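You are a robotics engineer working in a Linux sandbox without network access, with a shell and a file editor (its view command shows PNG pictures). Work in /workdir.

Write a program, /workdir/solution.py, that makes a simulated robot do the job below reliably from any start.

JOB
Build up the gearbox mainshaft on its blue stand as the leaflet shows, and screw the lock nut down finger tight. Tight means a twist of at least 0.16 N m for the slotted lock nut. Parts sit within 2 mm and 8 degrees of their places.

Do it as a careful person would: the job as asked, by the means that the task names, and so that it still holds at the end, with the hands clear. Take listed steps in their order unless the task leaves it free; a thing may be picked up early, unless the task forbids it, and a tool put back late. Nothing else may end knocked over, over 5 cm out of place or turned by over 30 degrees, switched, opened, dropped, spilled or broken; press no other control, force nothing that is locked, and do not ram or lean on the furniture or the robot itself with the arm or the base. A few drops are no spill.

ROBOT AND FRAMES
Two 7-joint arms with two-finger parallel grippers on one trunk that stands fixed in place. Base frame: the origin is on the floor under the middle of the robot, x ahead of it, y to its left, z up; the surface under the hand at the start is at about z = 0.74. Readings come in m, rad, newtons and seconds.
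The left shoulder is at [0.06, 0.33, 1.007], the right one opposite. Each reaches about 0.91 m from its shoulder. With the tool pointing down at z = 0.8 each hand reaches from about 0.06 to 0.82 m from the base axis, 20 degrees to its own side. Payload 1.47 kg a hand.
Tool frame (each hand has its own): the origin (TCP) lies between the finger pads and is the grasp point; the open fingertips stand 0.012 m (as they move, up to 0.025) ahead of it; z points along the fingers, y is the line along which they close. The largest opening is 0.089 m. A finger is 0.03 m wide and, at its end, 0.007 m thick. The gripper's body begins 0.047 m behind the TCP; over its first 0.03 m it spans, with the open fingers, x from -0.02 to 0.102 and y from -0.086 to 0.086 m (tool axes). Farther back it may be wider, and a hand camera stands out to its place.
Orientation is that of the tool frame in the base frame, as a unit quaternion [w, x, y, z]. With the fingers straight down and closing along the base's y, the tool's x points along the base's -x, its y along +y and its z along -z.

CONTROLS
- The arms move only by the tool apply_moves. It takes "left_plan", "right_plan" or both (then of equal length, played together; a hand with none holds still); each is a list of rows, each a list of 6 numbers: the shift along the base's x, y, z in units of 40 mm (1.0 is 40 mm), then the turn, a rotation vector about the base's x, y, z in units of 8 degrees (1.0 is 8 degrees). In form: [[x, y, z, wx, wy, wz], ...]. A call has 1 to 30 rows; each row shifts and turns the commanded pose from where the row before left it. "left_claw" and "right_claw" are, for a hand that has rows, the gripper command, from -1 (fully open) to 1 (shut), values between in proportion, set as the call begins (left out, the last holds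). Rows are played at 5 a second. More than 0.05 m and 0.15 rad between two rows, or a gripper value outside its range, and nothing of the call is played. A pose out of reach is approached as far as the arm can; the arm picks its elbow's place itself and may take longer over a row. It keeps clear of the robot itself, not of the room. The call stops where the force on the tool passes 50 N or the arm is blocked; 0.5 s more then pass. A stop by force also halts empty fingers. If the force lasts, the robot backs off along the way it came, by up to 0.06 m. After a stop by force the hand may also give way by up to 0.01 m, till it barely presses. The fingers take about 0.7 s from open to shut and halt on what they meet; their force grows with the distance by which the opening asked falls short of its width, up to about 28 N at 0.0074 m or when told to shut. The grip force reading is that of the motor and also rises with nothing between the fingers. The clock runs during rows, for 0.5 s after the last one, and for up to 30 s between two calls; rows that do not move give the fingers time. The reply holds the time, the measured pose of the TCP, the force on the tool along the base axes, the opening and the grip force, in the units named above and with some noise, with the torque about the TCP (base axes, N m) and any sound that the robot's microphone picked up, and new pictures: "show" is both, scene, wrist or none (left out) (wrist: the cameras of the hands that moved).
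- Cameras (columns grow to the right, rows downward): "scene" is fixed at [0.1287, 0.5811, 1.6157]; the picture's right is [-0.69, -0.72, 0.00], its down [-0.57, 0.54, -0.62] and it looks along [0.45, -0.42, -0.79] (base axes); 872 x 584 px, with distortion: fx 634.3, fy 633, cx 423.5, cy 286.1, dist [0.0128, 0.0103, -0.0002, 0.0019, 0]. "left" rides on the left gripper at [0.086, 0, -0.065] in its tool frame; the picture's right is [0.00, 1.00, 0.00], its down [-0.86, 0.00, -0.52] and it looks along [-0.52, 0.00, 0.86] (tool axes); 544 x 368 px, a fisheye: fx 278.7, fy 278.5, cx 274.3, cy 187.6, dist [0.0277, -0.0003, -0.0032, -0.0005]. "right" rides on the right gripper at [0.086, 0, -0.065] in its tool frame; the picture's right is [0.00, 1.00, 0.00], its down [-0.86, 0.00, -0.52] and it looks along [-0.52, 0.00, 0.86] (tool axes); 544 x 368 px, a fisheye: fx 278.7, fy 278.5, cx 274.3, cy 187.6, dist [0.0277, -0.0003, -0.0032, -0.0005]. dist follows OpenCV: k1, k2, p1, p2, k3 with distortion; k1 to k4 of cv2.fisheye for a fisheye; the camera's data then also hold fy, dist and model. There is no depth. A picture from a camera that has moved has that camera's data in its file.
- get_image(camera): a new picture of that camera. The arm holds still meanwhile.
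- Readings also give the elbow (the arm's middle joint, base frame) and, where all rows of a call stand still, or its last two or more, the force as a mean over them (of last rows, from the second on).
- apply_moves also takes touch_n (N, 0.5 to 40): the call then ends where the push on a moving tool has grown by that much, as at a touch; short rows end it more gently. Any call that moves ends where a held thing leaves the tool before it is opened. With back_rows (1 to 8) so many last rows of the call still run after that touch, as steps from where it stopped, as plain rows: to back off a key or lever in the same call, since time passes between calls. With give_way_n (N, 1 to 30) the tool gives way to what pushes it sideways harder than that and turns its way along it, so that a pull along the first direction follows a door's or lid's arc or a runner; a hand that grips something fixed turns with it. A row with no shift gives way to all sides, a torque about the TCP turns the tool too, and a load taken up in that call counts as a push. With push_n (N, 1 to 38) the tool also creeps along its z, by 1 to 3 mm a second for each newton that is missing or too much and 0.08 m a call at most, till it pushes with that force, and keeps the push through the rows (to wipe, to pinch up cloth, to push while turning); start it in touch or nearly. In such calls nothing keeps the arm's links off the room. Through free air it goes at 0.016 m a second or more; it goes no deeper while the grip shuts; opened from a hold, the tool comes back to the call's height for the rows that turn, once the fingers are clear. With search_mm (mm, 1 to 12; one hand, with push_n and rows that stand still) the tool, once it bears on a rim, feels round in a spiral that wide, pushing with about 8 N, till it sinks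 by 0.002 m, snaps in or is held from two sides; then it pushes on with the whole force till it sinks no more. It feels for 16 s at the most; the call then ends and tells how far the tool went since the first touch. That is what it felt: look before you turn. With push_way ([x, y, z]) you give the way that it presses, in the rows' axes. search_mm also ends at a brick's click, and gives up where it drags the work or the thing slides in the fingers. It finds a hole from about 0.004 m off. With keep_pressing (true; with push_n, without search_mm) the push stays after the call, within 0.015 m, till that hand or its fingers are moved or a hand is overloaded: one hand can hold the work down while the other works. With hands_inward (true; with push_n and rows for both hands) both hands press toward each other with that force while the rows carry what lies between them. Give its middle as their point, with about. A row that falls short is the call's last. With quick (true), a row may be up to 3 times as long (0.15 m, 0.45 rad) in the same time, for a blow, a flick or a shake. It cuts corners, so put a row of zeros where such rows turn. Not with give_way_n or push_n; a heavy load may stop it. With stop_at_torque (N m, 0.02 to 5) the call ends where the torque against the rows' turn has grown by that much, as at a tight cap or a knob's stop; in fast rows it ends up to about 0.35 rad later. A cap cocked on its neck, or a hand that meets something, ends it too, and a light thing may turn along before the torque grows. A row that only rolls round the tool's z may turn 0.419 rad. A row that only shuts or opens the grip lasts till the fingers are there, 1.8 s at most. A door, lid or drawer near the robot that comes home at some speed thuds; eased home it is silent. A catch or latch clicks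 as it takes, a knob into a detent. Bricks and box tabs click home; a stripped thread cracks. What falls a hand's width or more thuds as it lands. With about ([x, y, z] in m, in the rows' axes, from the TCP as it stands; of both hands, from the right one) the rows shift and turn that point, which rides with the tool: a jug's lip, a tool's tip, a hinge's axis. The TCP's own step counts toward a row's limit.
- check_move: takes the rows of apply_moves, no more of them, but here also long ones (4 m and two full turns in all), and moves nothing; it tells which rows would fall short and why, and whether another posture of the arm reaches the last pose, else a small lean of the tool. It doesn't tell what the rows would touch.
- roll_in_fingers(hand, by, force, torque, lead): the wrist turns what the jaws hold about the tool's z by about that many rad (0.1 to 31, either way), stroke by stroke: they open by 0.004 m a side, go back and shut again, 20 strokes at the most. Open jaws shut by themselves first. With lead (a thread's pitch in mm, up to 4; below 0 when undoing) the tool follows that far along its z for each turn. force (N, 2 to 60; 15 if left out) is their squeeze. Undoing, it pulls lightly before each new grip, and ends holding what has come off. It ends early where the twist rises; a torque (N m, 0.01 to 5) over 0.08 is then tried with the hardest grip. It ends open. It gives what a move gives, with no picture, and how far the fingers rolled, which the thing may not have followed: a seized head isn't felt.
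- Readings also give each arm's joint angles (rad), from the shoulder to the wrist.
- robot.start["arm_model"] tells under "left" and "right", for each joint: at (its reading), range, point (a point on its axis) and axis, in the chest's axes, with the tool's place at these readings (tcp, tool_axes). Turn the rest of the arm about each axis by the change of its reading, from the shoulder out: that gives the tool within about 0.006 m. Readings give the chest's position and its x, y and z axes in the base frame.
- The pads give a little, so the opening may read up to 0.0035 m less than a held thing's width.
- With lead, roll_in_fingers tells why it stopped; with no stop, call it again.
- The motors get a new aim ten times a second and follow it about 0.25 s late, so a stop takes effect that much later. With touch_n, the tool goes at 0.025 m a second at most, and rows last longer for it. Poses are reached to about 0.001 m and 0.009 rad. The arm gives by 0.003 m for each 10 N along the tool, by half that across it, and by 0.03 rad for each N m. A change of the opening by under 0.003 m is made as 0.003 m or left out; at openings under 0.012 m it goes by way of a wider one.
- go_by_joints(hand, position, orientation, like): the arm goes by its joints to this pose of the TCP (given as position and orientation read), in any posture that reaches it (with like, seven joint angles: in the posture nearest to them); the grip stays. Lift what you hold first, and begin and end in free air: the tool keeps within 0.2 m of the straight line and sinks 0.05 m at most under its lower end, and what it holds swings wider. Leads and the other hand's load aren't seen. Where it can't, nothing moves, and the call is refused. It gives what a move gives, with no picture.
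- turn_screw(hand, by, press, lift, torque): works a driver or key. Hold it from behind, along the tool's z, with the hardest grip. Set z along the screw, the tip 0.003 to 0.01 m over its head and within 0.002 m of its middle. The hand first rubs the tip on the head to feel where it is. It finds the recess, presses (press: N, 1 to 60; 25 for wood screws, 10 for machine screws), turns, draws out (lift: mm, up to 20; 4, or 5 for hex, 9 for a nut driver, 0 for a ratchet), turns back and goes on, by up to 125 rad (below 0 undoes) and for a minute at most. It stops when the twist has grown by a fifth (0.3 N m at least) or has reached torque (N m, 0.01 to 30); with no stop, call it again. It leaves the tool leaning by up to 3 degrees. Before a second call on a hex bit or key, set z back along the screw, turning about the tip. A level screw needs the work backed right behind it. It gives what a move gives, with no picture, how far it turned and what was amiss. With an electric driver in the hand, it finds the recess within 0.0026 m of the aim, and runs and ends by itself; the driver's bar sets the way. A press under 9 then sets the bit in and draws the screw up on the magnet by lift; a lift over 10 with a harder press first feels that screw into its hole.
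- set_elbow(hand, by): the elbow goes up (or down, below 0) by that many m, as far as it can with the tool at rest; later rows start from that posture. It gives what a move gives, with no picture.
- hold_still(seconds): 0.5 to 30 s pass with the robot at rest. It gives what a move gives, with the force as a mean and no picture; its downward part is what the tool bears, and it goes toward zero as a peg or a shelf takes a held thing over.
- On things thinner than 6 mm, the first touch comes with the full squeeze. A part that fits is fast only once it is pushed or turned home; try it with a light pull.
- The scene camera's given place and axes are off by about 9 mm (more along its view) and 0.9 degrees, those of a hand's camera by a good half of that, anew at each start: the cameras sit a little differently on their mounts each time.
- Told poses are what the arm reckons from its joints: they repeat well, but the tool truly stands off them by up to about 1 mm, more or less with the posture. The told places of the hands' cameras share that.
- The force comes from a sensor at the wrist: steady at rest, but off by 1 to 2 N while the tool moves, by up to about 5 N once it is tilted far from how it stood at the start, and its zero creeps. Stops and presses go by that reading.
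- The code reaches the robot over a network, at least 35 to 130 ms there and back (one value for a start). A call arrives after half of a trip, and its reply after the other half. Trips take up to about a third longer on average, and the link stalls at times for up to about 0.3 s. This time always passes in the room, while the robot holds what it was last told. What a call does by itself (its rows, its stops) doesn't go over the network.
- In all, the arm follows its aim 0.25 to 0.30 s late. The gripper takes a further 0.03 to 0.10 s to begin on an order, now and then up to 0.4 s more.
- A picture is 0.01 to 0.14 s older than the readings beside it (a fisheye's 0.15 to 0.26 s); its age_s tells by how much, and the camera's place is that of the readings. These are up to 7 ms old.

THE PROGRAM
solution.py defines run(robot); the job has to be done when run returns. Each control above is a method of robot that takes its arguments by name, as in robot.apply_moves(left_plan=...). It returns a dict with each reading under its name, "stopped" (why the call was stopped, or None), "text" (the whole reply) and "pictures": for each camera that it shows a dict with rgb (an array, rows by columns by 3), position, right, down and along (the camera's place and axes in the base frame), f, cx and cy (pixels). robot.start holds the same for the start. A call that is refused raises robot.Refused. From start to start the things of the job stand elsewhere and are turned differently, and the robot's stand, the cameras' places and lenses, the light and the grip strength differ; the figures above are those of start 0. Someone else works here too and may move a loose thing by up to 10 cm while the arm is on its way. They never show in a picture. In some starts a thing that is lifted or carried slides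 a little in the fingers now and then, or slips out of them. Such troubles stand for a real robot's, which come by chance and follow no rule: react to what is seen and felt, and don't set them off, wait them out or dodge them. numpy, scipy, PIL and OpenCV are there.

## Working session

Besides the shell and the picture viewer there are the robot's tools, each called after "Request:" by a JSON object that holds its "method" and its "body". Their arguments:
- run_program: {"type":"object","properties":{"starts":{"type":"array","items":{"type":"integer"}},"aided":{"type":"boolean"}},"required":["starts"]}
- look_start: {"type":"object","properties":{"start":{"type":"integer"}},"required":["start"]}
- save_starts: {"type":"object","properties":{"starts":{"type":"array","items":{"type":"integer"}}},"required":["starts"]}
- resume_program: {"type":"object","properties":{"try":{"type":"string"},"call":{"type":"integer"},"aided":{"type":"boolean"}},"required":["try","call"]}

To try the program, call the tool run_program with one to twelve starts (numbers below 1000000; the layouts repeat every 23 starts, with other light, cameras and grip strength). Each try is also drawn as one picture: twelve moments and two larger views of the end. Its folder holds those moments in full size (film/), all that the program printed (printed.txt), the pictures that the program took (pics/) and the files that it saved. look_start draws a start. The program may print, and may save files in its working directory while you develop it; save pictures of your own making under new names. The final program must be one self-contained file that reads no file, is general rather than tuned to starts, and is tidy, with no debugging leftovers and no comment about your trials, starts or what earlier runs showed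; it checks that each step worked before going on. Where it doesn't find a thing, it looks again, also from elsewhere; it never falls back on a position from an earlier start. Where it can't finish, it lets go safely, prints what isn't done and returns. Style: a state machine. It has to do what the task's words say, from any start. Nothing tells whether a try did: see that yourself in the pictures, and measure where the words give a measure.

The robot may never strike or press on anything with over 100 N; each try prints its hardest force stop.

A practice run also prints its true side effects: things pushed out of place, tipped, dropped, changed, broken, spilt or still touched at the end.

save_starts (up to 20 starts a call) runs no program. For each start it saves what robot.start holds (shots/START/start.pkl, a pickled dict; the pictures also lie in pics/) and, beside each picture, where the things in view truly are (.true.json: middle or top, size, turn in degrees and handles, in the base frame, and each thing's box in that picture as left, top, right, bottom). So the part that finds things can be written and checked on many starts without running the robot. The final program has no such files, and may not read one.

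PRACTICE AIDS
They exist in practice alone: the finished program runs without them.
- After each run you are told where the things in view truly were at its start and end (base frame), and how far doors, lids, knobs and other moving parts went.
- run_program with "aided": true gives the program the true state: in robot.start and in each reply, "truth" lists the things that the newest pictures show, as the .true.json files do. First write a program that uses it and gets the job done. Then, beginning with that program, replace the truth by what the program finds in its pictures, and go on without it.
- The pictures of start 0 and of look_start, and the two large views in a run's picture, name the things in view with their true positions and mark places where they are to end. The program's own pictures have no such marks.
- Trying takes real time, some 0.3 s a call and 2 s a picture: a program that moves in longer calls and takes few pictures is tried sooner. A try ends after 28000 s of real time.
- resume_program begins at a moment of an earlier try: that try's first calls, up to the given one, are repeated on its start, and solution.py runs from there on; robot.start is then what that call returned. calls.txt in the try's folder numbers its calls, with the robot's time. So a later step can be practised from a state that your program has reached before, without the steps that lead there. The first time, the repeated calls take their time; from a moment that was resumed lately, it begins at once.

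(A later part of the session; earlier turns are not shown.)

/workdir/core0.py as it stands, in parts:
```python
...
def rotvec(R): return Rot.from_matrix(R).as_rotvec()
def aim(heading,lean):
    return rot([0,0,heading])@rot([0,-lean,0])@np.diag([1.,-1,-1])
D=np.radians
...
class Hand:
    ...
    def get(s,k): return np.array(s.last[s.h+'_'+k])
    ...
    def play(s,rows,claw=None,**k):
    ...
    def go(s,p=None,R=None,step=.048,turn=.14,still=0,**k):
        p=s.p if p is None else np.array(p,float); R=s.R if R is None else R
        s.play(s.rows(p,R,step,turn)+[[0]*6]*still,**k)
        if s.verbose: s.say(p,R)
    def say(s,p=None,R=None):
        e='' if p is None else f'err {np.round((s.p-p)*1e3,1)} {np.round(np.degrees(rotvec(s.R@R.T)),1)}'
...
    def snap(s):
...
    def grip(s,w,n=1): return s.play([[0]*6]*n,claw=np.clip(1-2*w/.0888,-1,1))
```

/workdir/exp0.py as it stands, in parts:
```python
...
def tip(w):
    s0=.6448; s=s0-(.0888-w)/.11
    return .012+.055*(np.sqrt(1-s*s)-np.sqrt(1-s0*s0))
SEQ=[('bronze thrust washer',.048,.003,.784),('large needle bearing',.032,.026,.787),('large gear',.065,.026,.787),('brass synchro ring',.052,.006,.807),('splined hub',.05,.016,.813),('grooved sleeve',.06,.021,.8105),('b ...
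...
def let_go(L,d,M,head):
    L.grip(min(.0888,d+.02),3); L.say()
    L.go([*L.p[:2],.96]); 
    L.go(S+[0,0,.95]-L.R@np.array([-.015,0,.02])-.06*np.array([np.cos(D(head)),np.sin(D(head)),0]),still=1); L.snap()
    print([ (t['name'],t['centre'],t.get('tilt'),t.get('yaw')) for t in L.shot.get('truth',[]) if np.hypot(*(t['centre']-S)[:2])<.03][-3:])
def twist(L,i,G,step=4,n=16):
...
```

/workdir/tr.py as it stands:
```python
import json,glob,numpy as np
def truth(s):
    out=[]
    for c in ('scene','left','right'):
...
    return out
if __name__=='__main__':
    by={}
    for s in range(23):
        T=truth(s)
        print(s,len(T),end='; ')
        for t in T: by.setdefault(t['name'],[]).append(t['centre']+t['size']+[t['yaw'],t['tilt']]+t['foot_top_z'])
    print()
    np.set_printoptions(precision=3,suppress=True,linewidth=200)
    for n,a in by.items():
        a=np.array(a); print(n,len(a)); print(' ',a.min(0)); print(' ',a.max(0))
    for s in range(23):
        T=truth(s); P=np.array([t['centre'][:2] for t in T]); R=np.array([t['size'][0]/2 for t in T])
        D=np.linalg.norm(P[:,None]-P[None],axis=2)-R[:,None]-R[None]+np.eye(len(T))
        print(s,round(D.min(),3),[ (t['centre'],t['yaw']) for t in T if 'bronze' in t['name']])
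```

View /workdir/v/m.jpg

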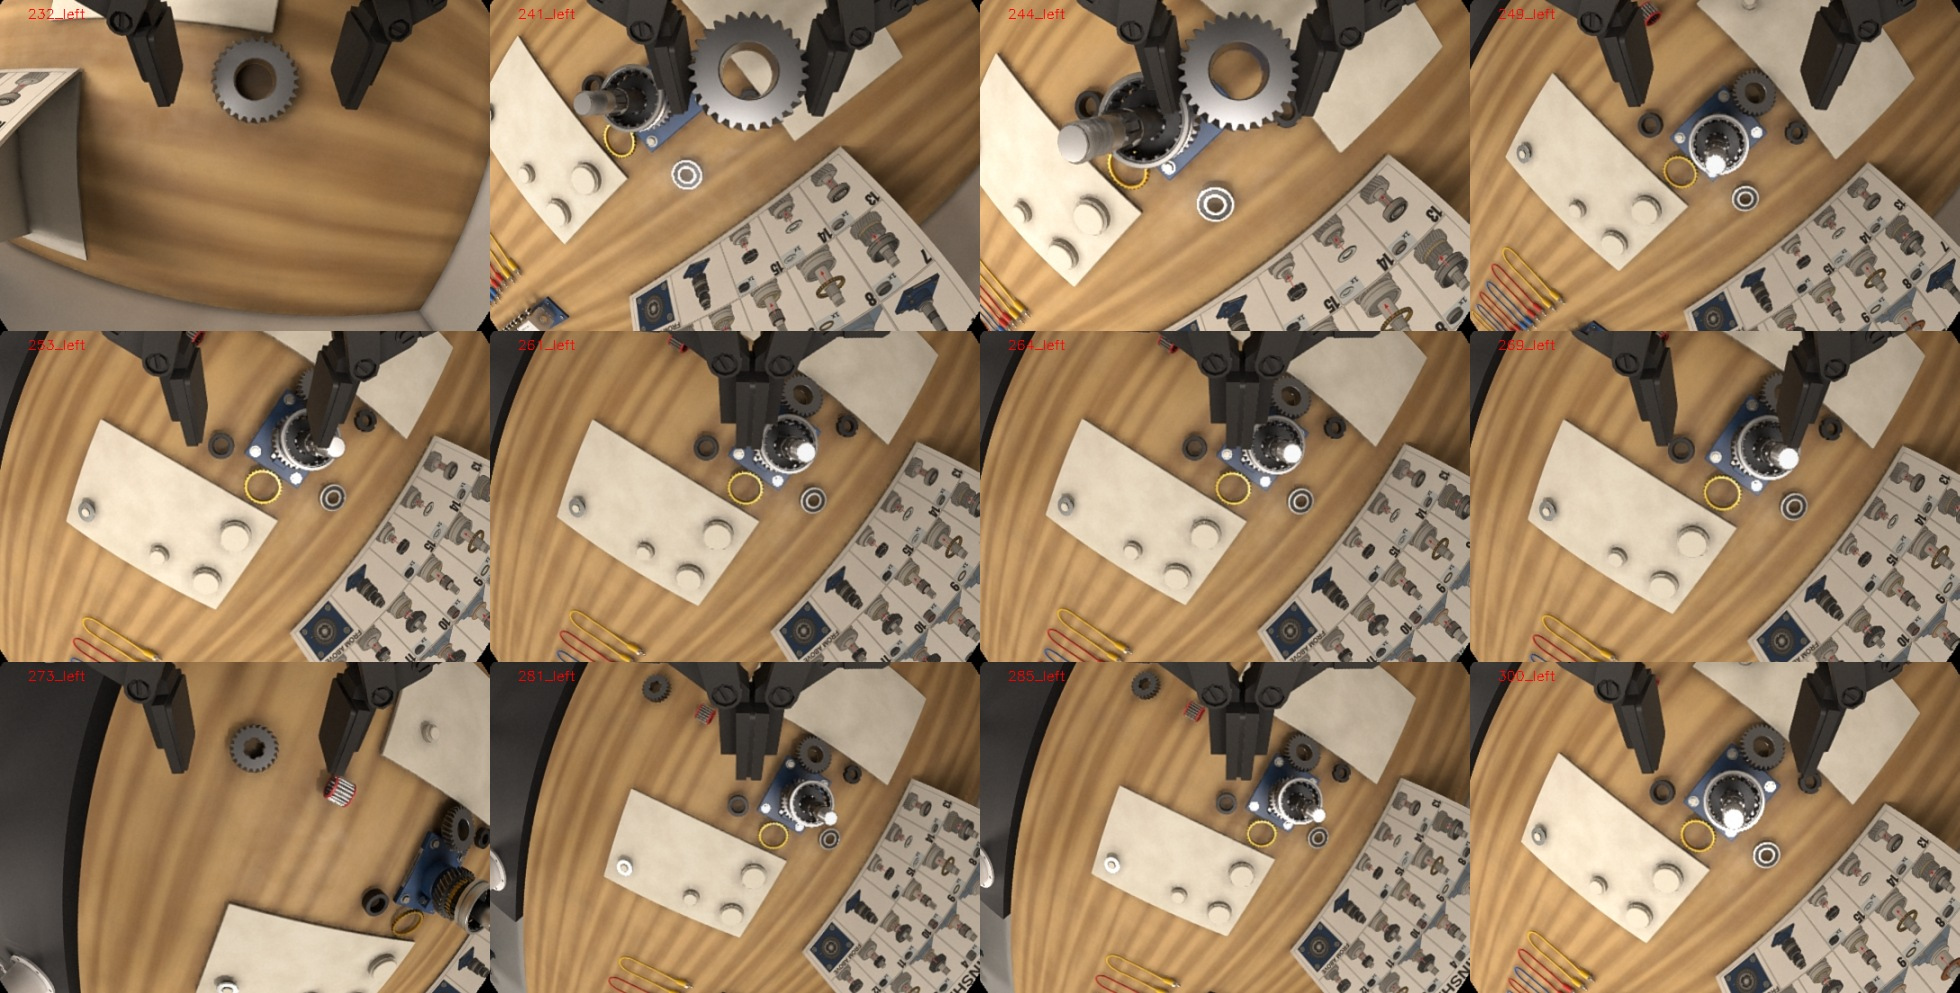

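```bash
cd /workdir; cat > kin0.py <<'E'
import numpy as np
from scipy.spatial.transform import Rotation as Rot
class Arm:
    def __init__(s,start,side):
        m=start['arm_model'][side]; C=np.array(start['chest axes']).T; o=np.array(start['chest position'])
        s.at=np.array(m['at']); s.lim=np.array(m['range'])
        s.pt=np.array(m['point'])@C.T+o; s.ax=np.array(m['axis'])@C.T; s.ax/=np.linalg.norm(s.ax,axis=1)[:,None]
        s.tcp=C@m['tcp']+o; s.R0=Rot.from_matrix(C@np.array(m['tool_axes']).T).as_matrix()
        s.sign=s.ax[0,2]
    def fk(s,q):
        n=len(q); R=np.tile(np.eye(3),(n,1,1)); t=np.zeros((n,3)); P=[];A=[]
        for j in range(7):
            P.append(R@s.pt[j]+t); A.append(R@s.ax[j])
            R=R@Rot.from_rotvec((q[:,j]-s.at[j])[:,None]*s.ax[j]).as_matrix(); t=P[-1]-R@s.pt[j]
        return R@s.tcp+t,R@s.R0,np.stack(P,1),np.stack(A,1)
    def bounds(s):
        lo=s.lim[:,0]+.7; hi=s.lim[:,1]-.7
        lo[3],hi[3],lo[5]=.8,2.7,.65
        return lo,hi
    def strain(s,q):
        lo,hi=s.bounds(); r=q-np.clip(q,lo,hi)
        return (r*r).sum(-1)*4+.25*q[...,2]**2
    def solve(s,p,R,q,free=True,steps=30):
        lo,hi=s.bounds(); q=q.copy()
        for k in range(steps):
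            tp,tR,P,A=s.fk(q)
            e=np.concatenate([p-tp,.3*Rot.from_matrix(R@tR.transpose(0,2,1)).as_rotvec()],1)
            J=np.concatenate([np.cross(A,tp[:,None]-P),.3*A],2)
            r=np.clip(q,lo,hi)-q; w=(r!=0)*4.+.3; g=4*r; w[:,2]+=.25; g[:,2]-=.25*q[:,2]
            if not free or k>=steps-4: g*=0
            K=10**min(2+k*.4,5.5) if free else 1e5
            H=K*J@J.transpose(0,2,1)+w[:,:,None]*np.eye(7)
            d=np.linalg.solve(H,K*J@e[...,None]+g[...,None])[...,0]
            q=q+d*np.minimum(1,.4/(abs(d).max(1,keepdims=True)+1e-9))
        ok=(np.linalg.norm(e,axis=1)<5e-4)&(q>s.lim[:,0]+.08).all(1)&(q<s.lim[:,1]-.08).all(1)&(q[:,3]>.5)&(q[:,5]>.2)
        return q,ok
    def postures(s,p,R):
        p=np.atleast_2d(p); R=R.reshape(-1,3,3); n=len(p)
        w=p-R[:,:,2]*.25-s.pt[0]; a=np.arctan2(w[:,1],w[:,0])
        turn=(np.arctan2(R[:,1,0]+R[:,0,1],R[:,0,0]-R[:,1,1])-a+np.pi)%(2*np.pi)-np.pi
        Q=[]
        for q5 in (-1.3,0,1.3):
            q=np.tile([0,.3,0,1.8,q5,.8,0],(n,1)); q[:,0]=a*s.sign; q[:,6]=-s.sign*turn-q5*.8; Q.append(q)
        q,ok=s.solve(np.tile(p,(3,1)),np.tile(R,(3,1,1)),np.concatenate(Q))
        c=np.where(ok,s.strain(q),np.inf).reshape(3,n); b=c.argmin(0)
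        return q.reshape(3,n,7)[b,np.arange(n)],c.min(0)
if __name__=='__main__':
    import pickle,time
    from core0 import aim,D
    st=pickle.load(open('shots/0/start.pkl','rb')); np.set_printoptions(precision=2,suppress=True,linewidth=150)
    A=Arm(st,'left')
    p,R,P,_=A.fk(np.array([[0.42,0.42,-0.2,2.08,1.81,0.39,-2.12]])); print(p,R[0]-aim(D(-40),D(45)))
    p,R,P,X=A.fk(np.array([[0,0,0,1.57,0,1.57,0.]])); print(p,R,P,X)
    for side,c in (('left',[.64,.177,.88]),('left',[.354,.231,.77]),('left',[.756,-.165,.78]),('right',[.8,-.164,.78])):
        A=Arm(st,side); H=np.arange(-135,136,15)
        t=time.time(); q,cost=A.postures(np.tile(c,(len(H),1)),np.array([aim(D(h),D(45)) for h in H])); print(side,c,time.time()-t)
        for h,a,b in zip(H,q,cost):
            if b<9: print(h,a,round(b,2))
E
python3 kin0.py
```

```text
[[0.64 0.18 0.83]] [[-0.   -0.   -0.  ]
 [-0.01  0.    0.  ]
 [-0.   -0.01 -0.  ]]
[[0.53 0.33 1.13]] [[[ 1.  0.  0.]
  [ 0. -1. -0.]
  [ 0.  0. -1.]]] [[[0.06 0.33 1.01]
  [0.06 0.33 1.01]
  [0.06 0.33 1.3 ]
  [0.11 0.33 1.3 ]
  [0.45 0.33 1.38]
  [0.45 0.33 1.38]
  [0.53 0.33 1.28]]] [[[ 0.  0. -1.]
  [-0.  1.  0.]
  [-0.  0. -1.]
  [-0.  1.  0.]
  [-1. -0. -0.]
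  [-0.  1. -0.]
  [-0.  0.  1.]]]
left [0.64, 0.177, 0.88] 0.012176752090454102
-135 [-0.03  1.13  0.15  0.66  0.46  1.88 -2.26] 0.08
-120 [ 0.    0.85 -0.    1.15  0.66  1.6  -2.23] 0.0
-105 [-0.01  0.68 -0.    1.45  0.77  1.35 -2.15] 0.0
-90 [ 0.01  0.54 -0.    1.69  0.91  1.11 -2.07] 0.0
-75 [ 0.05  0.43 -0.    1.88  1.06  0.88 -2.  ] 0.0
-60 [ 0.14  0.35 -0.02  2.02  1.25  0.64 -1.93] 0.0
-45 [ 0.72  0.35 -0.55  2.09  1.58  0.55 -1.89] 0.12
-30 [ 1.28  0.57 -1.1   2.13  1.87  0.56 -1.71] 0.34
-15 [ 1.53  0.91 -1.33  2.14  1.98  0.59 -1.32] 0.46
0 [-0.77  0.58  1.11  2.13 -1.88  0.56  1.7 ] 0.34
15 [-0.22  0.36  0.57  2.09 -1.59  0.54  1.89] 0.13
30 [ 0.36  0.35  0.04  2.02 -1.26  0.64  1.93] 0.0
45 [ 0.46  0.43  0.    1.89 -1.07  0.87  2.  ] 0.0
60 [ 0.51  0.54  0.    1.7  -0.91  1.11  2.07] 0.0
75 [ 0.52  0.68  0.    1.46 -0.78  1.34  2.15] 0.0
90 [ 0.52  0.85  0.    1.16 -0.66  1.59  2.23] 0.0
105 [ 0.54  1.11 -0.12  0.68 -0.48  1.87  2.27] 0.06
left [0.354, 0.231, 0.77] 0.01350712776184082
-135 [-1.    0.55  0.96  2.39  0.11  1.   -2.42] 0.25
-120 [-1.12  0.47  1.01  2.52  0.31  0.86 -2.42] 0.27
-105 [-1.3   0.43  1.15  2.65  0.51  0.71 -2.41] 0.35
-90 [-0.34  0.1   0.23  2.72  1.16  0.85 -2.7 ] 0.5
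-75 [-0.07  0.02  0.01  2.83  1.47  0.77 -2.72] 0.6
-60 [-0.06 -0.05  0.09  2.91  1.83  0.68 -2.75] 0.82
-45 [-1.08 -0.46  1.38  3.02  2.25  0.92 -2.5 ] 0.97
-30 [-0.85 -0.45  1.39  3.03  2.64  0.7  -2.44] 1.28
-15 [ 1.46 -0.57 -1.54  3.02 -2.82  0.63  2.26] 1.87
0 [ 1.58 -0.42 -1.34  3.03 -2.45  0.79  2.49] 1.0
15 [ 0.87 -0.08 -0.31  2.94 -2.05  0.65  2.78] 0.97
30 [ 0.68 -0.02 -0.01  2.87 -1.65  0.72  2.73] 0.7
45 [ 0.82  0.06 -0.08  2.78 -1.32  0.81  2.71] 0.54
60 [ 1.24  0.15 -0.48  2.67 -1.    0.86  2.68] 0.48
75 [ 1.86  0.44 -1.07  2.58 -0.42  0.79  2.42] 0.3
90 [ 1.71  0.51 -0.98  2.46 -0.21  0.93  2.42] 0.26
105 [ 1.61  0.6  -0.96  2.33 -0.01  1.07  2.42] 0.25
120 [ 1.55  0.72 -1.    2.22  0.19  1.22  2.42] 0.27
135 [ 1.5   0.85 -1.07  2.13  0.4   1.38  2.42] 0.3
left [0.756, -0.165, 0.78] 0.012804031372070312
-60 [ 0.52  1.45  0.17  0.55  0.47  0.5  -0.9 ] 0.38
-45 [ 0.83  1.44 -0.61  0.68  1.25  0.46 -0.79] 0.32
-30 [ 0.36  1.46  0.68  0.69 -1.26  0.44  0.68] 0.38
-15 [ 0.59  1.42  0.18  0.61 -0.88  0.49  0.95] 0.27
right [0.8, -0.164, 0.78] 0.01215815544128418
-45 [ 0.38  1.12  0.    1.03 -0.98  0.9   1.77] 0.0
-30 [ 0.29  1.    0.05  1.26 -1.18  0.64  1.74] 0.0
-15 [-0.05  1.01  0.46  1.36 -1.63  0.6   1.68] 0.06
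0 [-0.35  1.15  0.82  1.41 -1.91  0.57  1.44] 0.2
15 [ 0.95  1.31 -1.04  1.42  1.99  0.56 -1.14] 0.3
30 [ 0.7   1.09 -0.71  1.4   1.84  0.58 -1.54] 0.15
45 [ 0.39  0.99 -0.34  1.34  1.51  0.61 -1.72] 0.03
60 [ 0.1   1.03 -0.    1.21  1.09  0.71 -1.74] 0.0
75 [ 0.04  1.18 -0.    0.91  0.93  1.   -1.77] 0.0
```

```bash
cd /workdir; ls; ls runs; cat core0.py kin0.py exp0.py
```

```text
__pycache__
cal0.py
cam.py
core0.py
exp0.py
kin0.py
lay.py
lib0.py
mont.py
pics
runs
shots
solution.py
src
start0
tr.py
v
003_start0
004_start0
005_start3
006_start0
006_start11
006_start20
007_start0
007_start11
008_start0
009_start0
010_start0
import numpy as np, cv2, pickle, json, time
from scipy.spatial.transform import Rotation as Rot
UP=np.array([0,0,1.])
def rot(v): return Rot.from_rotvec(v).as_matrix()
def rotvec(R): return Rot.from_matrix(R).as_rotvec()
def aim(heading,lean):
    return rot([0,0,heading])@rot([0,-lean,0])@np.diag([1.,-1,-1])
D=np.radians
LENS=np.array([.086,0,-.065]); ALONG=np.array([-.5166,0,.8563])
SH={'left':np.array([.06,.33,1.007]),'right':np.array([.06,-.33,1.007])}
def wrap(a): return (a+np.pi)%(2*np.pi)-np.pi
def split(R):
    z=-R[:,2]; ax=np.cross(UP,z); s=np.linalg.norm(ax); sw=ax/max(s,1e-9)*np.arctan2(s,z[2])
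    F=rot(-sw)@R; h=np.arctan2(F[1,0],F[0,0])
    return h,rot([0,0,-h])@sw
class Hand:
    def __init__(s,robot,h):
        s.r=robot; s.h=h; s.last=robot.start; s.verbose=False
    def get(s,k): return np.array(s.last[s.h+'_'+k])
    @property
    def p(s): return s.get('position')
    @property
    def R(s): return Rot.from_quat(np.roll(s.get('orientation'),-1)).as_matrix()
    def radial(s,p): d=p-SH[s.h]; return np.arctan2(d[1],d[0])
    def rows(s,p,R,step=.048,turn=.14,p0=None,R0=None):
        p0=s.p if p0 is None else p0; R0=s.R if R0 is None else R0
        h0,s0=split(R0); h1,s1=split(R)
        a0,a1=s.radial(p0),s.radial(p)
        dh=wrap(h1-a1)+a1-wrap(h0-a0)-a0
        n=int(max(1,np.ceil(np.linalg.norm(p-p0)/step),np.ceil(np.hypot(dh,np.linalg.norm(s1-s0))/turn)))
        Rs=[rot([0,0,h0+dh*t])@rot(s0+(s1-s0)*t)@np.diag([1.,-1,-1]) for t in np.linspace(0,1,n+1)]
        return [[*((p-p0)/n/.04),*(rotvec(b@a.T)/D(8))] for a,b in zip(Rs,Rs[1:])]
    def play(s,rows,claw=None,**k):
        rows=[[float(x) for x in r] for r in rows]
        while rows:
            a={s.h+'_plan':rows[:30]}; rows=rows[30:]
            if claw is not None: a[s.h+'_claw']=float(claw)
            s.last=s.r.apply_moves(**a,**k)
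            sh=[v for kk,v in s.last.items() if 'reach' in kk or 'short' in kk]
            if s.last['stopped'] or sh: print('  !',str(s.last['stopped'])[:75],sh); break
        return s.last
    def go(s,p=None,R=None,step=.048,turn=.14,still=0,**k):
        p=s.p if p is None else np.array(p,float); R=s.R if R is None else R
        s.play(s.rows(p,R,step,turn)+[[0]*6]*still,**k)
        if s.verbose: s.say(p,R)
    def say(s,p=None,R=None):
        e='' if p is None else f'err {np.round((s.p-p)*1e3,1)} {np.round(np.degrees(rotvec(s.R@R.T)),1)}'
        print(s.h[0],s.last['t'],s.p,e,'F',s.get('contact_force'),'T',s.get('torque'),'w',s.get('width'),s.last.get('sound',''))
    def snap(s):
        s.shot=s.r.get_image(camera=s.h); return s.shot['pictures'][s.h]
    def grip(s,w,n=1): return s.play([[0]*6]*n,claw=np.clip(1-2*w/.0888,-1,1))
import numpy as np
from scipy.spatial.transform import Rotation as Rot
class Arm:
    def __init__(s,start,side):
        m=start['arm_model'][side]; C=np.array(start['chest axes']).T; o=np.array(start['chest position'])
        s.at=np.array(m['at']); s.lim=np.array(m['range'])
        s.pt=np.array(m['point'])@C.T+o; s.ax=np.array(m['axis'])@C.T; s.ax/=np.linalg.norm(s.ax,axis=1)[:,None]
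        s.tcp=C@m['tcp']+o; s.R0=Rot.from_matrix(C@np.array(m['tool_axes']).T).as_matrix()
        s.sign=s.ax[0,2]
    def fk(s,q):
        n=len(q); R=np.tile(np.eye(3),(n,1,1)); t=np.zeros((n,3)); P=[];A=[]
        for j in range(7):
            P.append(R@s.pt[j]+t); A.append(R@s.ax[j])
            R=R@Rot.from_rotvec((q[:,j]-s.at[j])[:,None]*s.ax[j]).as_matrix(); t=P[-1]-R@s.pt[j]
        return R@s.tcp+t,R@s.R0,np.stack(P,1),np.stack(A,1)
    def bounds(s):
        lo=s.lim[:,0]+.7; hi=s.lim[:,1]-.7
        lo[3],hi[3],lo[5]=.8,2.7,.65
        return lo,hi
    def strain(s,q):
        lo,hi=s.bounds(); r=q-np.clip(q,lo,hi)
        return (r*r).sum(-1)*4+.25*q[...,2]**2
    def solve(s,p,R,q,free=True,steps=30):
        lo,hi=s.bounds(); q=q.copy()
        for k in range(steps):
            tp,tR,P,A=s.fk(q)
            e=np.concatenate([p-tp,.3*Rot.from_matrix(R@tR.transpose(0,2,1)).as_rotvec()],1)
            J=np.concatenate([np.cross(A,tp[:,None]-P),.3*A],2)
            r=np.clip(q,lo,hi)-q; w=(r!=0)*4.+.3; g=4*r; w[:,2]+=.25; g[:,2]-=.25*q[:,2]
            if not free or k>=steps-4: g*=0
            K=10**min(2+k*.4,5.5) if free else 1e5
            H=K*J@J.transpose(0,2,1)+w[:,:,None]*np.eye(7)
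            d=np.linalg.solve(H,K*J@e[...,None]+g[...,None])[...,0]
            q=q+d*np.minimum(1,.4/(abs(d).max(1,keepdims=True)+1e-9))
        ok=(np.linalg.norm(e,axis=1)<5e-4)&(q>s.lim[:,0]+.08).all(1)&(q<s.lim[:,1]-.08).all(1)&(q[:,3]>.5)&(q[:,5]>.2)
        return q,ok
    def postures(s,p,R):
        p=np.atleast_2d(p); R=R.reshape(-1,3,3); n=len(p)
        w=p-R[:,:,2]*.25-s.pt[0]; a=np.arctan2(w[:,1],w[:,0])
        turn=(np.arctan2(R[:,1,0]+R[:,0,1],R[:,0,0]-R[:,1,1])-a+np.pi)%(2*np.pi)-np.pi
        Q=[]
        for q5 in (-1.3,0,1.3):
            q=np.tile([0,.3,0,1.8,q5,.8,0],(n,1)); q[:,0]=a*s.sign; q[:,6]=-s.sign*turn-q5*.8; Q.append(q)
        q,ok=s.solve(np.tile(p,(3,1)),np.tile(R,(3,1,1)),np.concatenate(Q))
        c=np.where(ok,s.strain(q),np.inf).reshape(3,n); b=c.argmin(0)
        return q.reshape(3,n,7)[b,np.arange(n)],c.min(0)
if __name__=='__main__':
    import pickle,time
    from core0 import aim,D
    st=pickle.load(open('shots/0/start.pkl','rb')); np.set_printoptions(precision=2,suppress=True,linewidth=150)
    A=Arm(st,'left')
    p,R,P,_=A.fk(np.array([[0.42,0.42,-0.2,2.08,1.81,0.39,-2.12]])); print(p,R[0]-aim(D(-40),D(45)))
    p,R,P,X=A.fk(np.array([[0,0,0,1.57,0,1.57,0.]])); print(p,R,P,X)
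    for side,c in (('left',[.64,.177,.88]),('left',[.354,.231,.77]),('left',[.756,-.165,.78]),('right',[.8,-.164,.78])):
        A=Arm(st,side); H=np.arange(-135,136,15)
        t=time.time(); q,cost=A.postures(np.tile(c,(len(H),1)),np.array([aim(D(h),D(45)) for h in H])); print(side,c,time.time()-t)
        for h,a,b in zip(H,q,cost):
            if b<9: print(h,a,round(b,2))
from core0 import *
from tr import truth
def tip(w):
    s0=.6448; s=s0-(.0888-w)/.11
    return .012+.055*(np.sqrt(1-s*s)-np.sqrt(1-s0*s0))
SEQ=[('bronze thrust washer',.048,.003,.784),('large needle bearing',.032,.026,.787),('large gear',.065,.026,.787),('brass synchro ring',.052,.006,.807),('splined hub',.05,.016,.813),('grooved sleeve',.06,.021,.8105),('brass synchro ring',.052,.006,.829),('small needle bearing',.028,.024,.829),('medium gear',.059,.024,.829),('black spacer',.034,.015,.853),('small gear',.047,.018,.868),('ball bearing',.04,.012,.886),('steel washer',.032,.002,.898),('slotted lock nut',.032,.012,.900)]
S=np.array([.640,.1775,0]); TOP=.9165
def pick(L,i,head,lean=45):
    name,d,h,seat=SEQ[i]
    T=[t for t in truth(0) if t['name']==name]; t=T[-1] if i==6 else T[0]
    c=np.array(t['centre']); foot=t['foot_top_z'][0]
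    below=.007 if h<.007 else -.002
    M=aim(D(head),D(lean)); K=np.array([-.015 if lean else 0,0,tip(d)])
    p=np.array([c[0],c[1],foot-below])-M@K
    L.go([*L.p[:2],.97]); L.go([*p[:2],.97],M,claw=1-2*min(.0888,d+.02)/.0888)
    L.go(p+[0,0,.05],M,still=1); L.snap()
    L.go(p,M,step=.02); L.say(p,M); L.grip(0,3); L.say()
    G=L.R.T@(np.array([c[0],c[1],foot])-L.p)
    L.go(p+[0,0,.03],M,step=.02); L.go([*p[:2],.97],M)
    return G
def put(L,i,G,head,lean=45,off=(0,0,0),release=True):
    name,d,h,seat=SEQ[i]
    M=aim(D(head),D(lean)); at=lambda z:S+off+[0,0,z]-M@G
    L.go(at(.95),M); L.go(at(TOP+.004),M,step=.02); L.go(at(TOP+.004),M,still=2); L.say(at(TOP+.004),M); L.snap()
    goal=max(seat-.001,TOP-.12)
    L.go(at(goal),M,step=.005,touch_n=6); L.say(at(goal),M)
    L.play([[0]*6]*3); L.say(); print('   foot',(L.p+L.R@G).round(4),'seat',seat)
    L.snap()
    if release: let_go(L,d,M,head)
def let_go(L,d,M,head):
    L.grip(min(.0888,d+.02),3); L.say()
    L.go([*L.p[:2],.96]); 
    L.go(S+[0,0,.95]-L.R@np.array([-.015,0,.02])-.06*np.array([np.cos(D(head)),np.sin(D(head)),0]),still=1); L.snap()
    print([ (t['name'],t['centre'],t.get('tilt'),t.get('yaw')) for t in L.shot.get('truth',[]) if np.hypot(*(t['centre']-S)[:2])<.03][-3:])
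def twist(L,i,G,step=4,n=16):
    name,d,h,seat=SEQ[i]
    for k in range(n):
        foot=L.p+L.R@G
        if foot[2]<seat+.003: break
        M=rot([0,0,D(step)])@L.R
        L.go(S+[0,0,foot[2]+.0015]-M@G,M)
        L.go(S+[0,0,seat-.001]-M@G,M,step=.003,touch_n=6)
        print('  head',np.degrees(split(L.R)[0]).round(1),'foot',(L.p+L.R@G).round(4),L.get('contact_force'),L.get('torque'))
```

```bash
cd /workdir; cat cam.py cal0.py tr.py mont.py; cat solution.py
```

```text
import numpy as np, cv2, json
class Cam:
    def __init__(s,d):
        if isinstance(d,str):
            f=d[:-4] if d.endswith('.png') else d
            d=json.load(open(f+'.json')); d['rgb']=cv2.imread(f+'.png')[...,::-1].copy()
        s.d=d; s.rgb=d['rgb']; s.p=np.array(d['position'],float)
        M=np.array([d['right'],d['down'],d['along']],float).T
        u,_,v=np.linalg.svd(M); s.R=u@v
        s.f=np.array([d['f'],d.get('fy',d['f'])]); s.c=np.array([d['cx'],d['cy']]); s.k=np.array(d['dist']); s.fish=d['model']=='fisheye'
    def px(s,P):
        q=(np.asarray(P,float)-s.p)@s.R
        if s.fish:
            r=np.hypot(q[...,0],q[...,1])+1e-12; t=np.arctan2(r,q[...,2]); t2=t*t; k=s.k
            return q[...,:2]*(t*(1+t2*(k[0]+t2*(k[1]+t2*(k[2]+t2*k[3]))))/r)[...,None]*s.f+s.c
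        x=q[...,0]/q[...,2]; y=q[...,1]/q[...,2]; r=x*x+y*y; k=s.k; g=1+r*(k[0]+r*(k[1]+r*k[4]))
        return np.stack([x*g+2*k[2]*x*y+k[3]*(r+2*x*x),y*g+k[2]*(r+2*y*y)+2*k[3]*x*y],-1)*s.f+s.c
    def ray(s,uv):
        m=(np.asarray(uv,float)-s.c)/s.f; d=np.linalg.norm(m,axis=-1)+1e-12; t=d.copy(); k=s.k
        for _ in range(8):
            t2=t*t; t=d/(1+t2*(k[0]+t2*(k[1]+t2*(k[2]+t2*k[3]))))
        return np.concatenate([m*(np.sin(t)/d)[...,None],np.cos(t)[...,None]],-1)@s.R.T
    def plane(s,o,ex,ey,w,h,res):
        a=(np.arange(round(w/res))+.5)*res-w/2; b=(np.arange(round(h/res))+.5)*res-h/2
        P=np.array(o)+a[None,:,None]*np.array(ex)+b[:,None,None]*np.array(ey)
        uv=s.px(P).astype(np.float32)
        return cv2.remap(s.rgb,uv[...,0],uv[...,1],cv2.INTER_CUBIC)
    def facing(s,o,w,h,res):
        o=np.array(o,float); d=o-s.p; d[2]=0; d/=np.linalg.norm(d)
        return s.plane(o,np.cross(d,[0,0,1]),[0,0,-1],w,h,res)
    def top(s,o,w,res): return s.plane(o,[0,-1,0],[-1,0,0],w,w,res)
def bgr(i): return np.ascontiguousarray(i[...,::-1])
from cam import *
import glob,sys,time
from scipy.optimize import least_squares
from scipy.spatial.transform import Rotation as Rot
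def rot(v): return Rot.from_rotvec(v).as_matrix()
def feats(c):
    g=cv2.cvtColor(c.rgb,cv2.COLOR_RGB2GRAY)
    g=cv2.resize(g,None,fx=2,fy=2,interpolation=cv2.INTER_CUBIC)
    kp,de=cv2.SIFT_create(3000,contrastThreshold=.01,enable_precise_upscale=True).detectAndCompute(g,None)
    uv=(np.array([k.pt for k in kp])+.5)/2-.5
    return c.ray(uv)@c.R,np.sqrt(de/de.sum(1,keepdims=True))
def calibrate(cs,verbose=True):
    F=[feats(c) for c in cs]; M=[]
    for i in range(len(cs)):
        for j in range(i):
            S=F[i][1]@F[j][1].T; a=np.argsort(-S,1)[:,:2]; r=np.arange(len(S))
            d=np.sqrt(np.maximum(2-2*S[r[:,None],a],0))
            ok=(d[:,0]<.8*d[:,1])&(S.argmax(0)[a[:,0]]==r)
            M+=[(i,j,*F[i][0][k],*F[j][0][a[k,0]]) for k in r[ok]]
    M=np.array(M); I=M[:,:2].astype(int); A=M[:,2:5]; B=M[:,5:8]
    Rs=np.array([c.R for c in cs]); Ps=np.array([c.p for c in cs])
    def geo(x):
        R=Rs@rot(x[3:]); P=Ps+Rs@x[:3]
        a=np.einsum('nij,nj->ni',R[I[:,0]],A); b=np.einsum('nij,nj->ni',R[I[:,1]],B); d=P[I[:,1]]-P[I[:,0]]
        n=np.cross(a,b); nn=(n*n).sum(1); s=(np.cross(d,b)*n).sum(1)/nn; t=(np.cross(d,a)*n).sum(1)/nn
        return (d*n).sum(1)/np.sqrt(nn)/np.hypot(s,t)*278, P[I[:,0]]+a*s[:,None], np.minimum(s,t)
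    x=np.zeros(6)
    for gate,sc in ((25,4),(6,1),(2,.4),(1.2,.3)):
        e,X,s=geo(x); ok=(abs(e)<gate)&(s>.15)&(X[:,2]>.7)&(X[:,2]<1.05)&(X[:,0]<1.1)
        r=least_squares(lambda x:geo(x)[0][ok],x,loss='cauchy',f_scale=sc,x_scale=[1e-3]*3+[3e-3]*3); x=r.x
    e,X,s=geo(x)
    sd=np.sqrt(np.diag(np.linalg.inv(r.jac.T@r.jac)))*e[ok].std()
    if verbose:
        print(len(M),ok.sum(),'rms',e[ok].std().round(2),'x',np.round(x[:3]*1e3,2),np.degrees(x[3:]).round(2),'sd',(sd[:3]*1e3).round(2),np.degrees(sd[3:]).round(2))
        print(np.histogram(X[ok,2],np.arange(.734,.77,.002))[0])
    return x
def fix(c,x):
    c.p=c.p+c.R@x[:3]; c.R=c.R@rot(x[3:]); return c
if __name__=='__main__':
    from tr import truth
    from mont import mont
    ims=[]
    for d in sys.argv[1:]:
        cs=[Cam(f) for f in sorted(glob.glob(d+'/pics/*left.png'))]
        t=time.time(); x=calibrate(cs); print(time.time()-t)
        calibrate(cs[1:]); calibrate(cs[:5]); calibrate(cs[3:])
        for c in cs: fix(c,x)
        for t in truth(int(d.split('start')[1]))[:14]:
            o=np.array(t['centre']); o[2]=t['foot_top_z'][1]
            c=min(cs,key=lambda c:np.linalg.norm(c.p-o))
            im=bgr(c.top(o,.08,.0004)); cv2.drawMarker(im,(100,100),(0,255,0),0,8); cv2.circle(im,(100,100),int(t['size'][0]/2/.0004)+4,(0,255,0)); ims.append(im)
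    mont(ims,7,'v/m2.jpg')
import json,glob,numpy as np
def truth(s):
    out=[]
    for c in ('scene','left','right'):
        for t in json.load(open(f'/workdir/shots/{s}/pics/000_{c}.true.json'))['things']:
            if 'size' in t and not any(o['name']==t['name'] and np.allclose(o['centre'],t['centre'],atol=.003) for o in out): out.append(t)
    return out
if __name__=='__main__':
    by={}
    for s in range(23):
        T=truth(s)
        print(s,len(T),end='; ')
        for t in T: by.setdefault(t['name'],[]).append(t['centre']+t['size']+[t['yaw'],t['tilt']]+t['foot_top_z'])
    print()
    np.set_printoptions(precision=3,suppress=True,linewidth=200)
    for n,a in by.items():
        a=np.array(a); print(n,len(a)); print(' ',a.min(0)); print(' ',a.max(0))
    for s in range(23):
        T=truth(s); P=np.array([t['centre'][:2] for t in T]); R=np.array([t['size'][0]/2 for t in T])
        D=np.linalg.norm(P[:,None]-P[None],axis=2)-R[:,None]-R[None]+np.eye(len(T))
        print(s,round(D.min(),3),[ (t['centre'],t['yaw']) for t in T if 'bronze' in t['name']])
import sys,cv2,numpy as np
def mont(ims,cols,out,scale=1):
    ims=[cv2.resize(i,None,fx=scale,fy=scale,interpolation=cv2.INTER_CUBIC if scale>1 else cv2.INTER_AREA) if scale!=1 else i for i in ims]
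    h=max(i.shape[0] for i in ims); w=max(i.shape[1] for i in ims)
    ims=[np.pad(i,((0,h-i.shape[0]),(0,w-i.shape[1]),(0,0))) for i in ims]
    while len(ims)%cols: ims.append(np.zeros_like(ims[0]))
    cv2.imwrite(out,np.vstack([np.hstack(ims[i:i+cols]) for i in range(0,len(ims),cols)]),[1,93])
if __name__=='__main__':
    ims=[]
    for f in sys.argv[3:]:
        i=cv2.imread(f)
        if 'scene' not in f and 'film' not in f: i=np.ascontiguousarray(i[::-1,::-1])
        cv2.putText(i,f.split('/')[-1][:-4],(30,20),0,.5,(0,0,255),1); ims.append(i)
    mont(ims,int(sys.argv[1]),'v/m.jpg',float(sys.argv[2]))
import sys
sys.path.insert(0,'/workdir')
from exp0 import *
def run(robot):
    L=Hand(robot,'left')
    for i,head in ((4,-10),(5,-80),(6,-45),(7,-60),(8,10),(9,-70),(10,-70)):
        print('==',SEQ[i][0])
        G=pick(L,i,head); put(L,i,G,-60,release=False)
        if i in (4,5,10): twist(L,i,G)
        let_go(L,SEQ[i][1],L.R,-50)
```

View /workdir/start0/pics/000_scene.png

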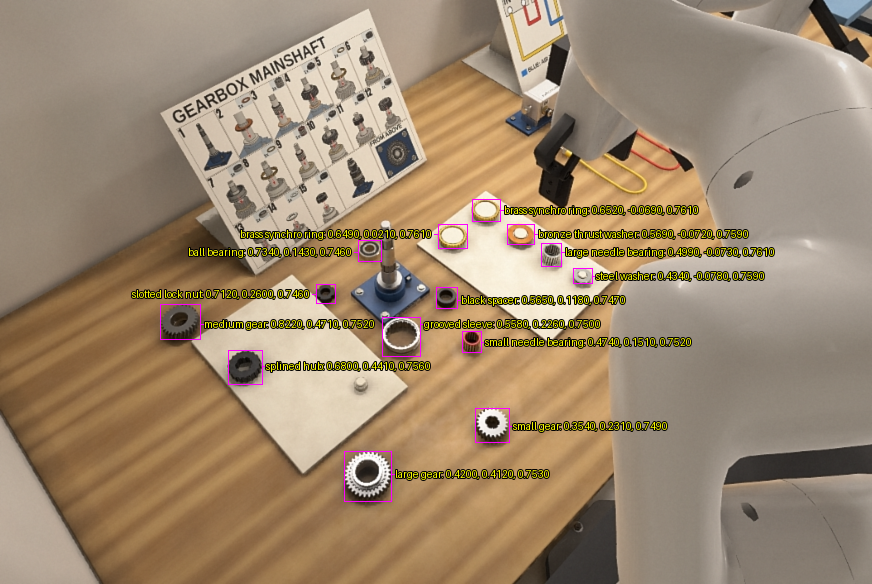

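```bash
cd /workdir; cat > exp1.py <<'E'
from exp0 import *
from kin0 import Arm
np.set_printoptions(precision=4,suppress=True,linewidth=170)
def quat(R): return [float(x) for x in np.roll(Rot.from_matrix(R).as_quat(),1)]
def travel(L,A,p,R):
    p=np.array(p,float)
    q,c=A.postures(p,R); q=q[0]
    if not np.isfinite(c[0]): print('no IK',p); return False
    q0=L.get('joint angles'); t0=L.last['t']
    path=A.fk(q0+(q-q0)*np.linspace(0,1,20)[:,None])[0]
    w=time.time()
    try: L.last=L.r.go_by_joints(hand=L.h,position=[float(x) for x in p],orientation=quat(R),like=[float(x) for x in q])
    except L.r.Refused as e: print('refused',e); return False
    print(' trav dt',round(L.last['t']-t0,1),'dq',abs(q-q0).max().round(2),'qerr',abs(L.get('joint angles')-q).max().round(3),'minz',path[:,2].min().round(3),'err',((L.p-p)*1e3).round(1),np.degrees(rotvec(L.R@R.T)).round(1),L.last['stopped'])
    return True
def pick(L,A,i,head,lean=45,s=0):
    name,d,h,seat=SEQ[i]
    T=[t for t in truth(s) if t['name']==name]; t=T[-1] if i==6 else T[0]
    c=np.array(t['centre']); foot=t['foot_top_z'][0]
    below=.007 if h<.007 else -.003
    M=aim(D(head),D(lean)); K=np.array([-.015 if lean else 0,0,tip(d)])
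    p=np.array([c[0],c[1],foot-below])-M@K
    L.go([*L.p[:2],1.0],claw=1-2*min(.0888,d+.016)/.0888); travel(L,A,[*p[:2],1.0],M)
    L.go(p+[0,0,.05],M,still=1); L.snap()
    L.go(p,M,step=.02); L.say(p,M); L.grip(0,3); L.say()
    G=L.R.T@(np.array([c[0],c[1],foot])-L.p)
    L.go(p+[0,0,.03],M,step=.02); L.go([*p[:2],1.0],M)
    return G
def put(L,A,i,G,head,lean=45,off=(0,0,0)):
    name,d,h,seat=SEQ[i]
    M=aim(D(head),D(lean)); at=lambda z:S+off+[0,0,z]-M@G
    travel(L,A,at(.98),M); L.go(at(TOP+.004),M,step=.02); L.go(at(TOP+.004),M,still=2); L.say(at(TOP+.004),M); L.snap()
    goal=max(seat-.001,TOP-.115)
    L.go(at(goal),M,step=.005,touch_n=6); L.say(at(goal),M)
    L.play([[0]*6]*3); print('   foot',(L.p+L.R@G).round(4),'seat',seat)
    L.snap()
E
cat > solution.py <<'E'
import sys
sys.path.insert(0,'/workdir')
from exp1 import *
def run(robot):
    L=Hand(robot,'left'); A=Arm(robot.start,'left')
    print(robot.start.keys())
    for i,head in ((4,-60),(5,-110)):
        print('==',SEQ[i][0])
        G=pick(L,A,i,head); put(L,A,i,G,-70)
        if i in (4,5,10): twist(L,i,G)
        let_go(L,SEQ[i][1],L.R,-70)
    print(L.last['text'])
E
cat runs/009_start0/calls.txt | tail -5; python3 -c "
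from tr import *
for t in truth(0): print(t['name'],t['centre'],t['yaw'],t['tilt'])"
```

```text
74 107.0 s get_image
75 108.6 s apply_moves
76 109.9 s apply_moves
77 111.0 s apply_moves
78 111.1 s get_image
bronze thrust washer [0.569, -0.072, 0.759] -88.0 0
large needle bearing [0.499, -0.073, 0.761] 48.0 0
large gear [0.42, 0.412, 0.753] 16.0 0
brass synchro ring [0.649, 0.021, 0.761] -88.0 0
splined hub [0.68, 0.441, 0.756] 151.0 0
grooved sleeve [0.558, 0.226, 0.75] 153.0 0
brass synchro ring [0.652, -0.069, 0.761] -88.0 0
small needle bearing [0.474, 0.151, 0.752] 167.0 0
medium gear [0.822, 0.471, 0.752] 168.0 0
black spacer [0.565, 0.118, 0.747] 68.0 0
small gear [0.354, 0.231, 0.749] 14.0 0
ball bearing [0.734, 0.143, 0.746] -108.0 0
steel washer [0.434, -0.078, 0.759] -88.0 0
slotted lock nut [0.712, 0.26, 0.746] 101.0 0
```

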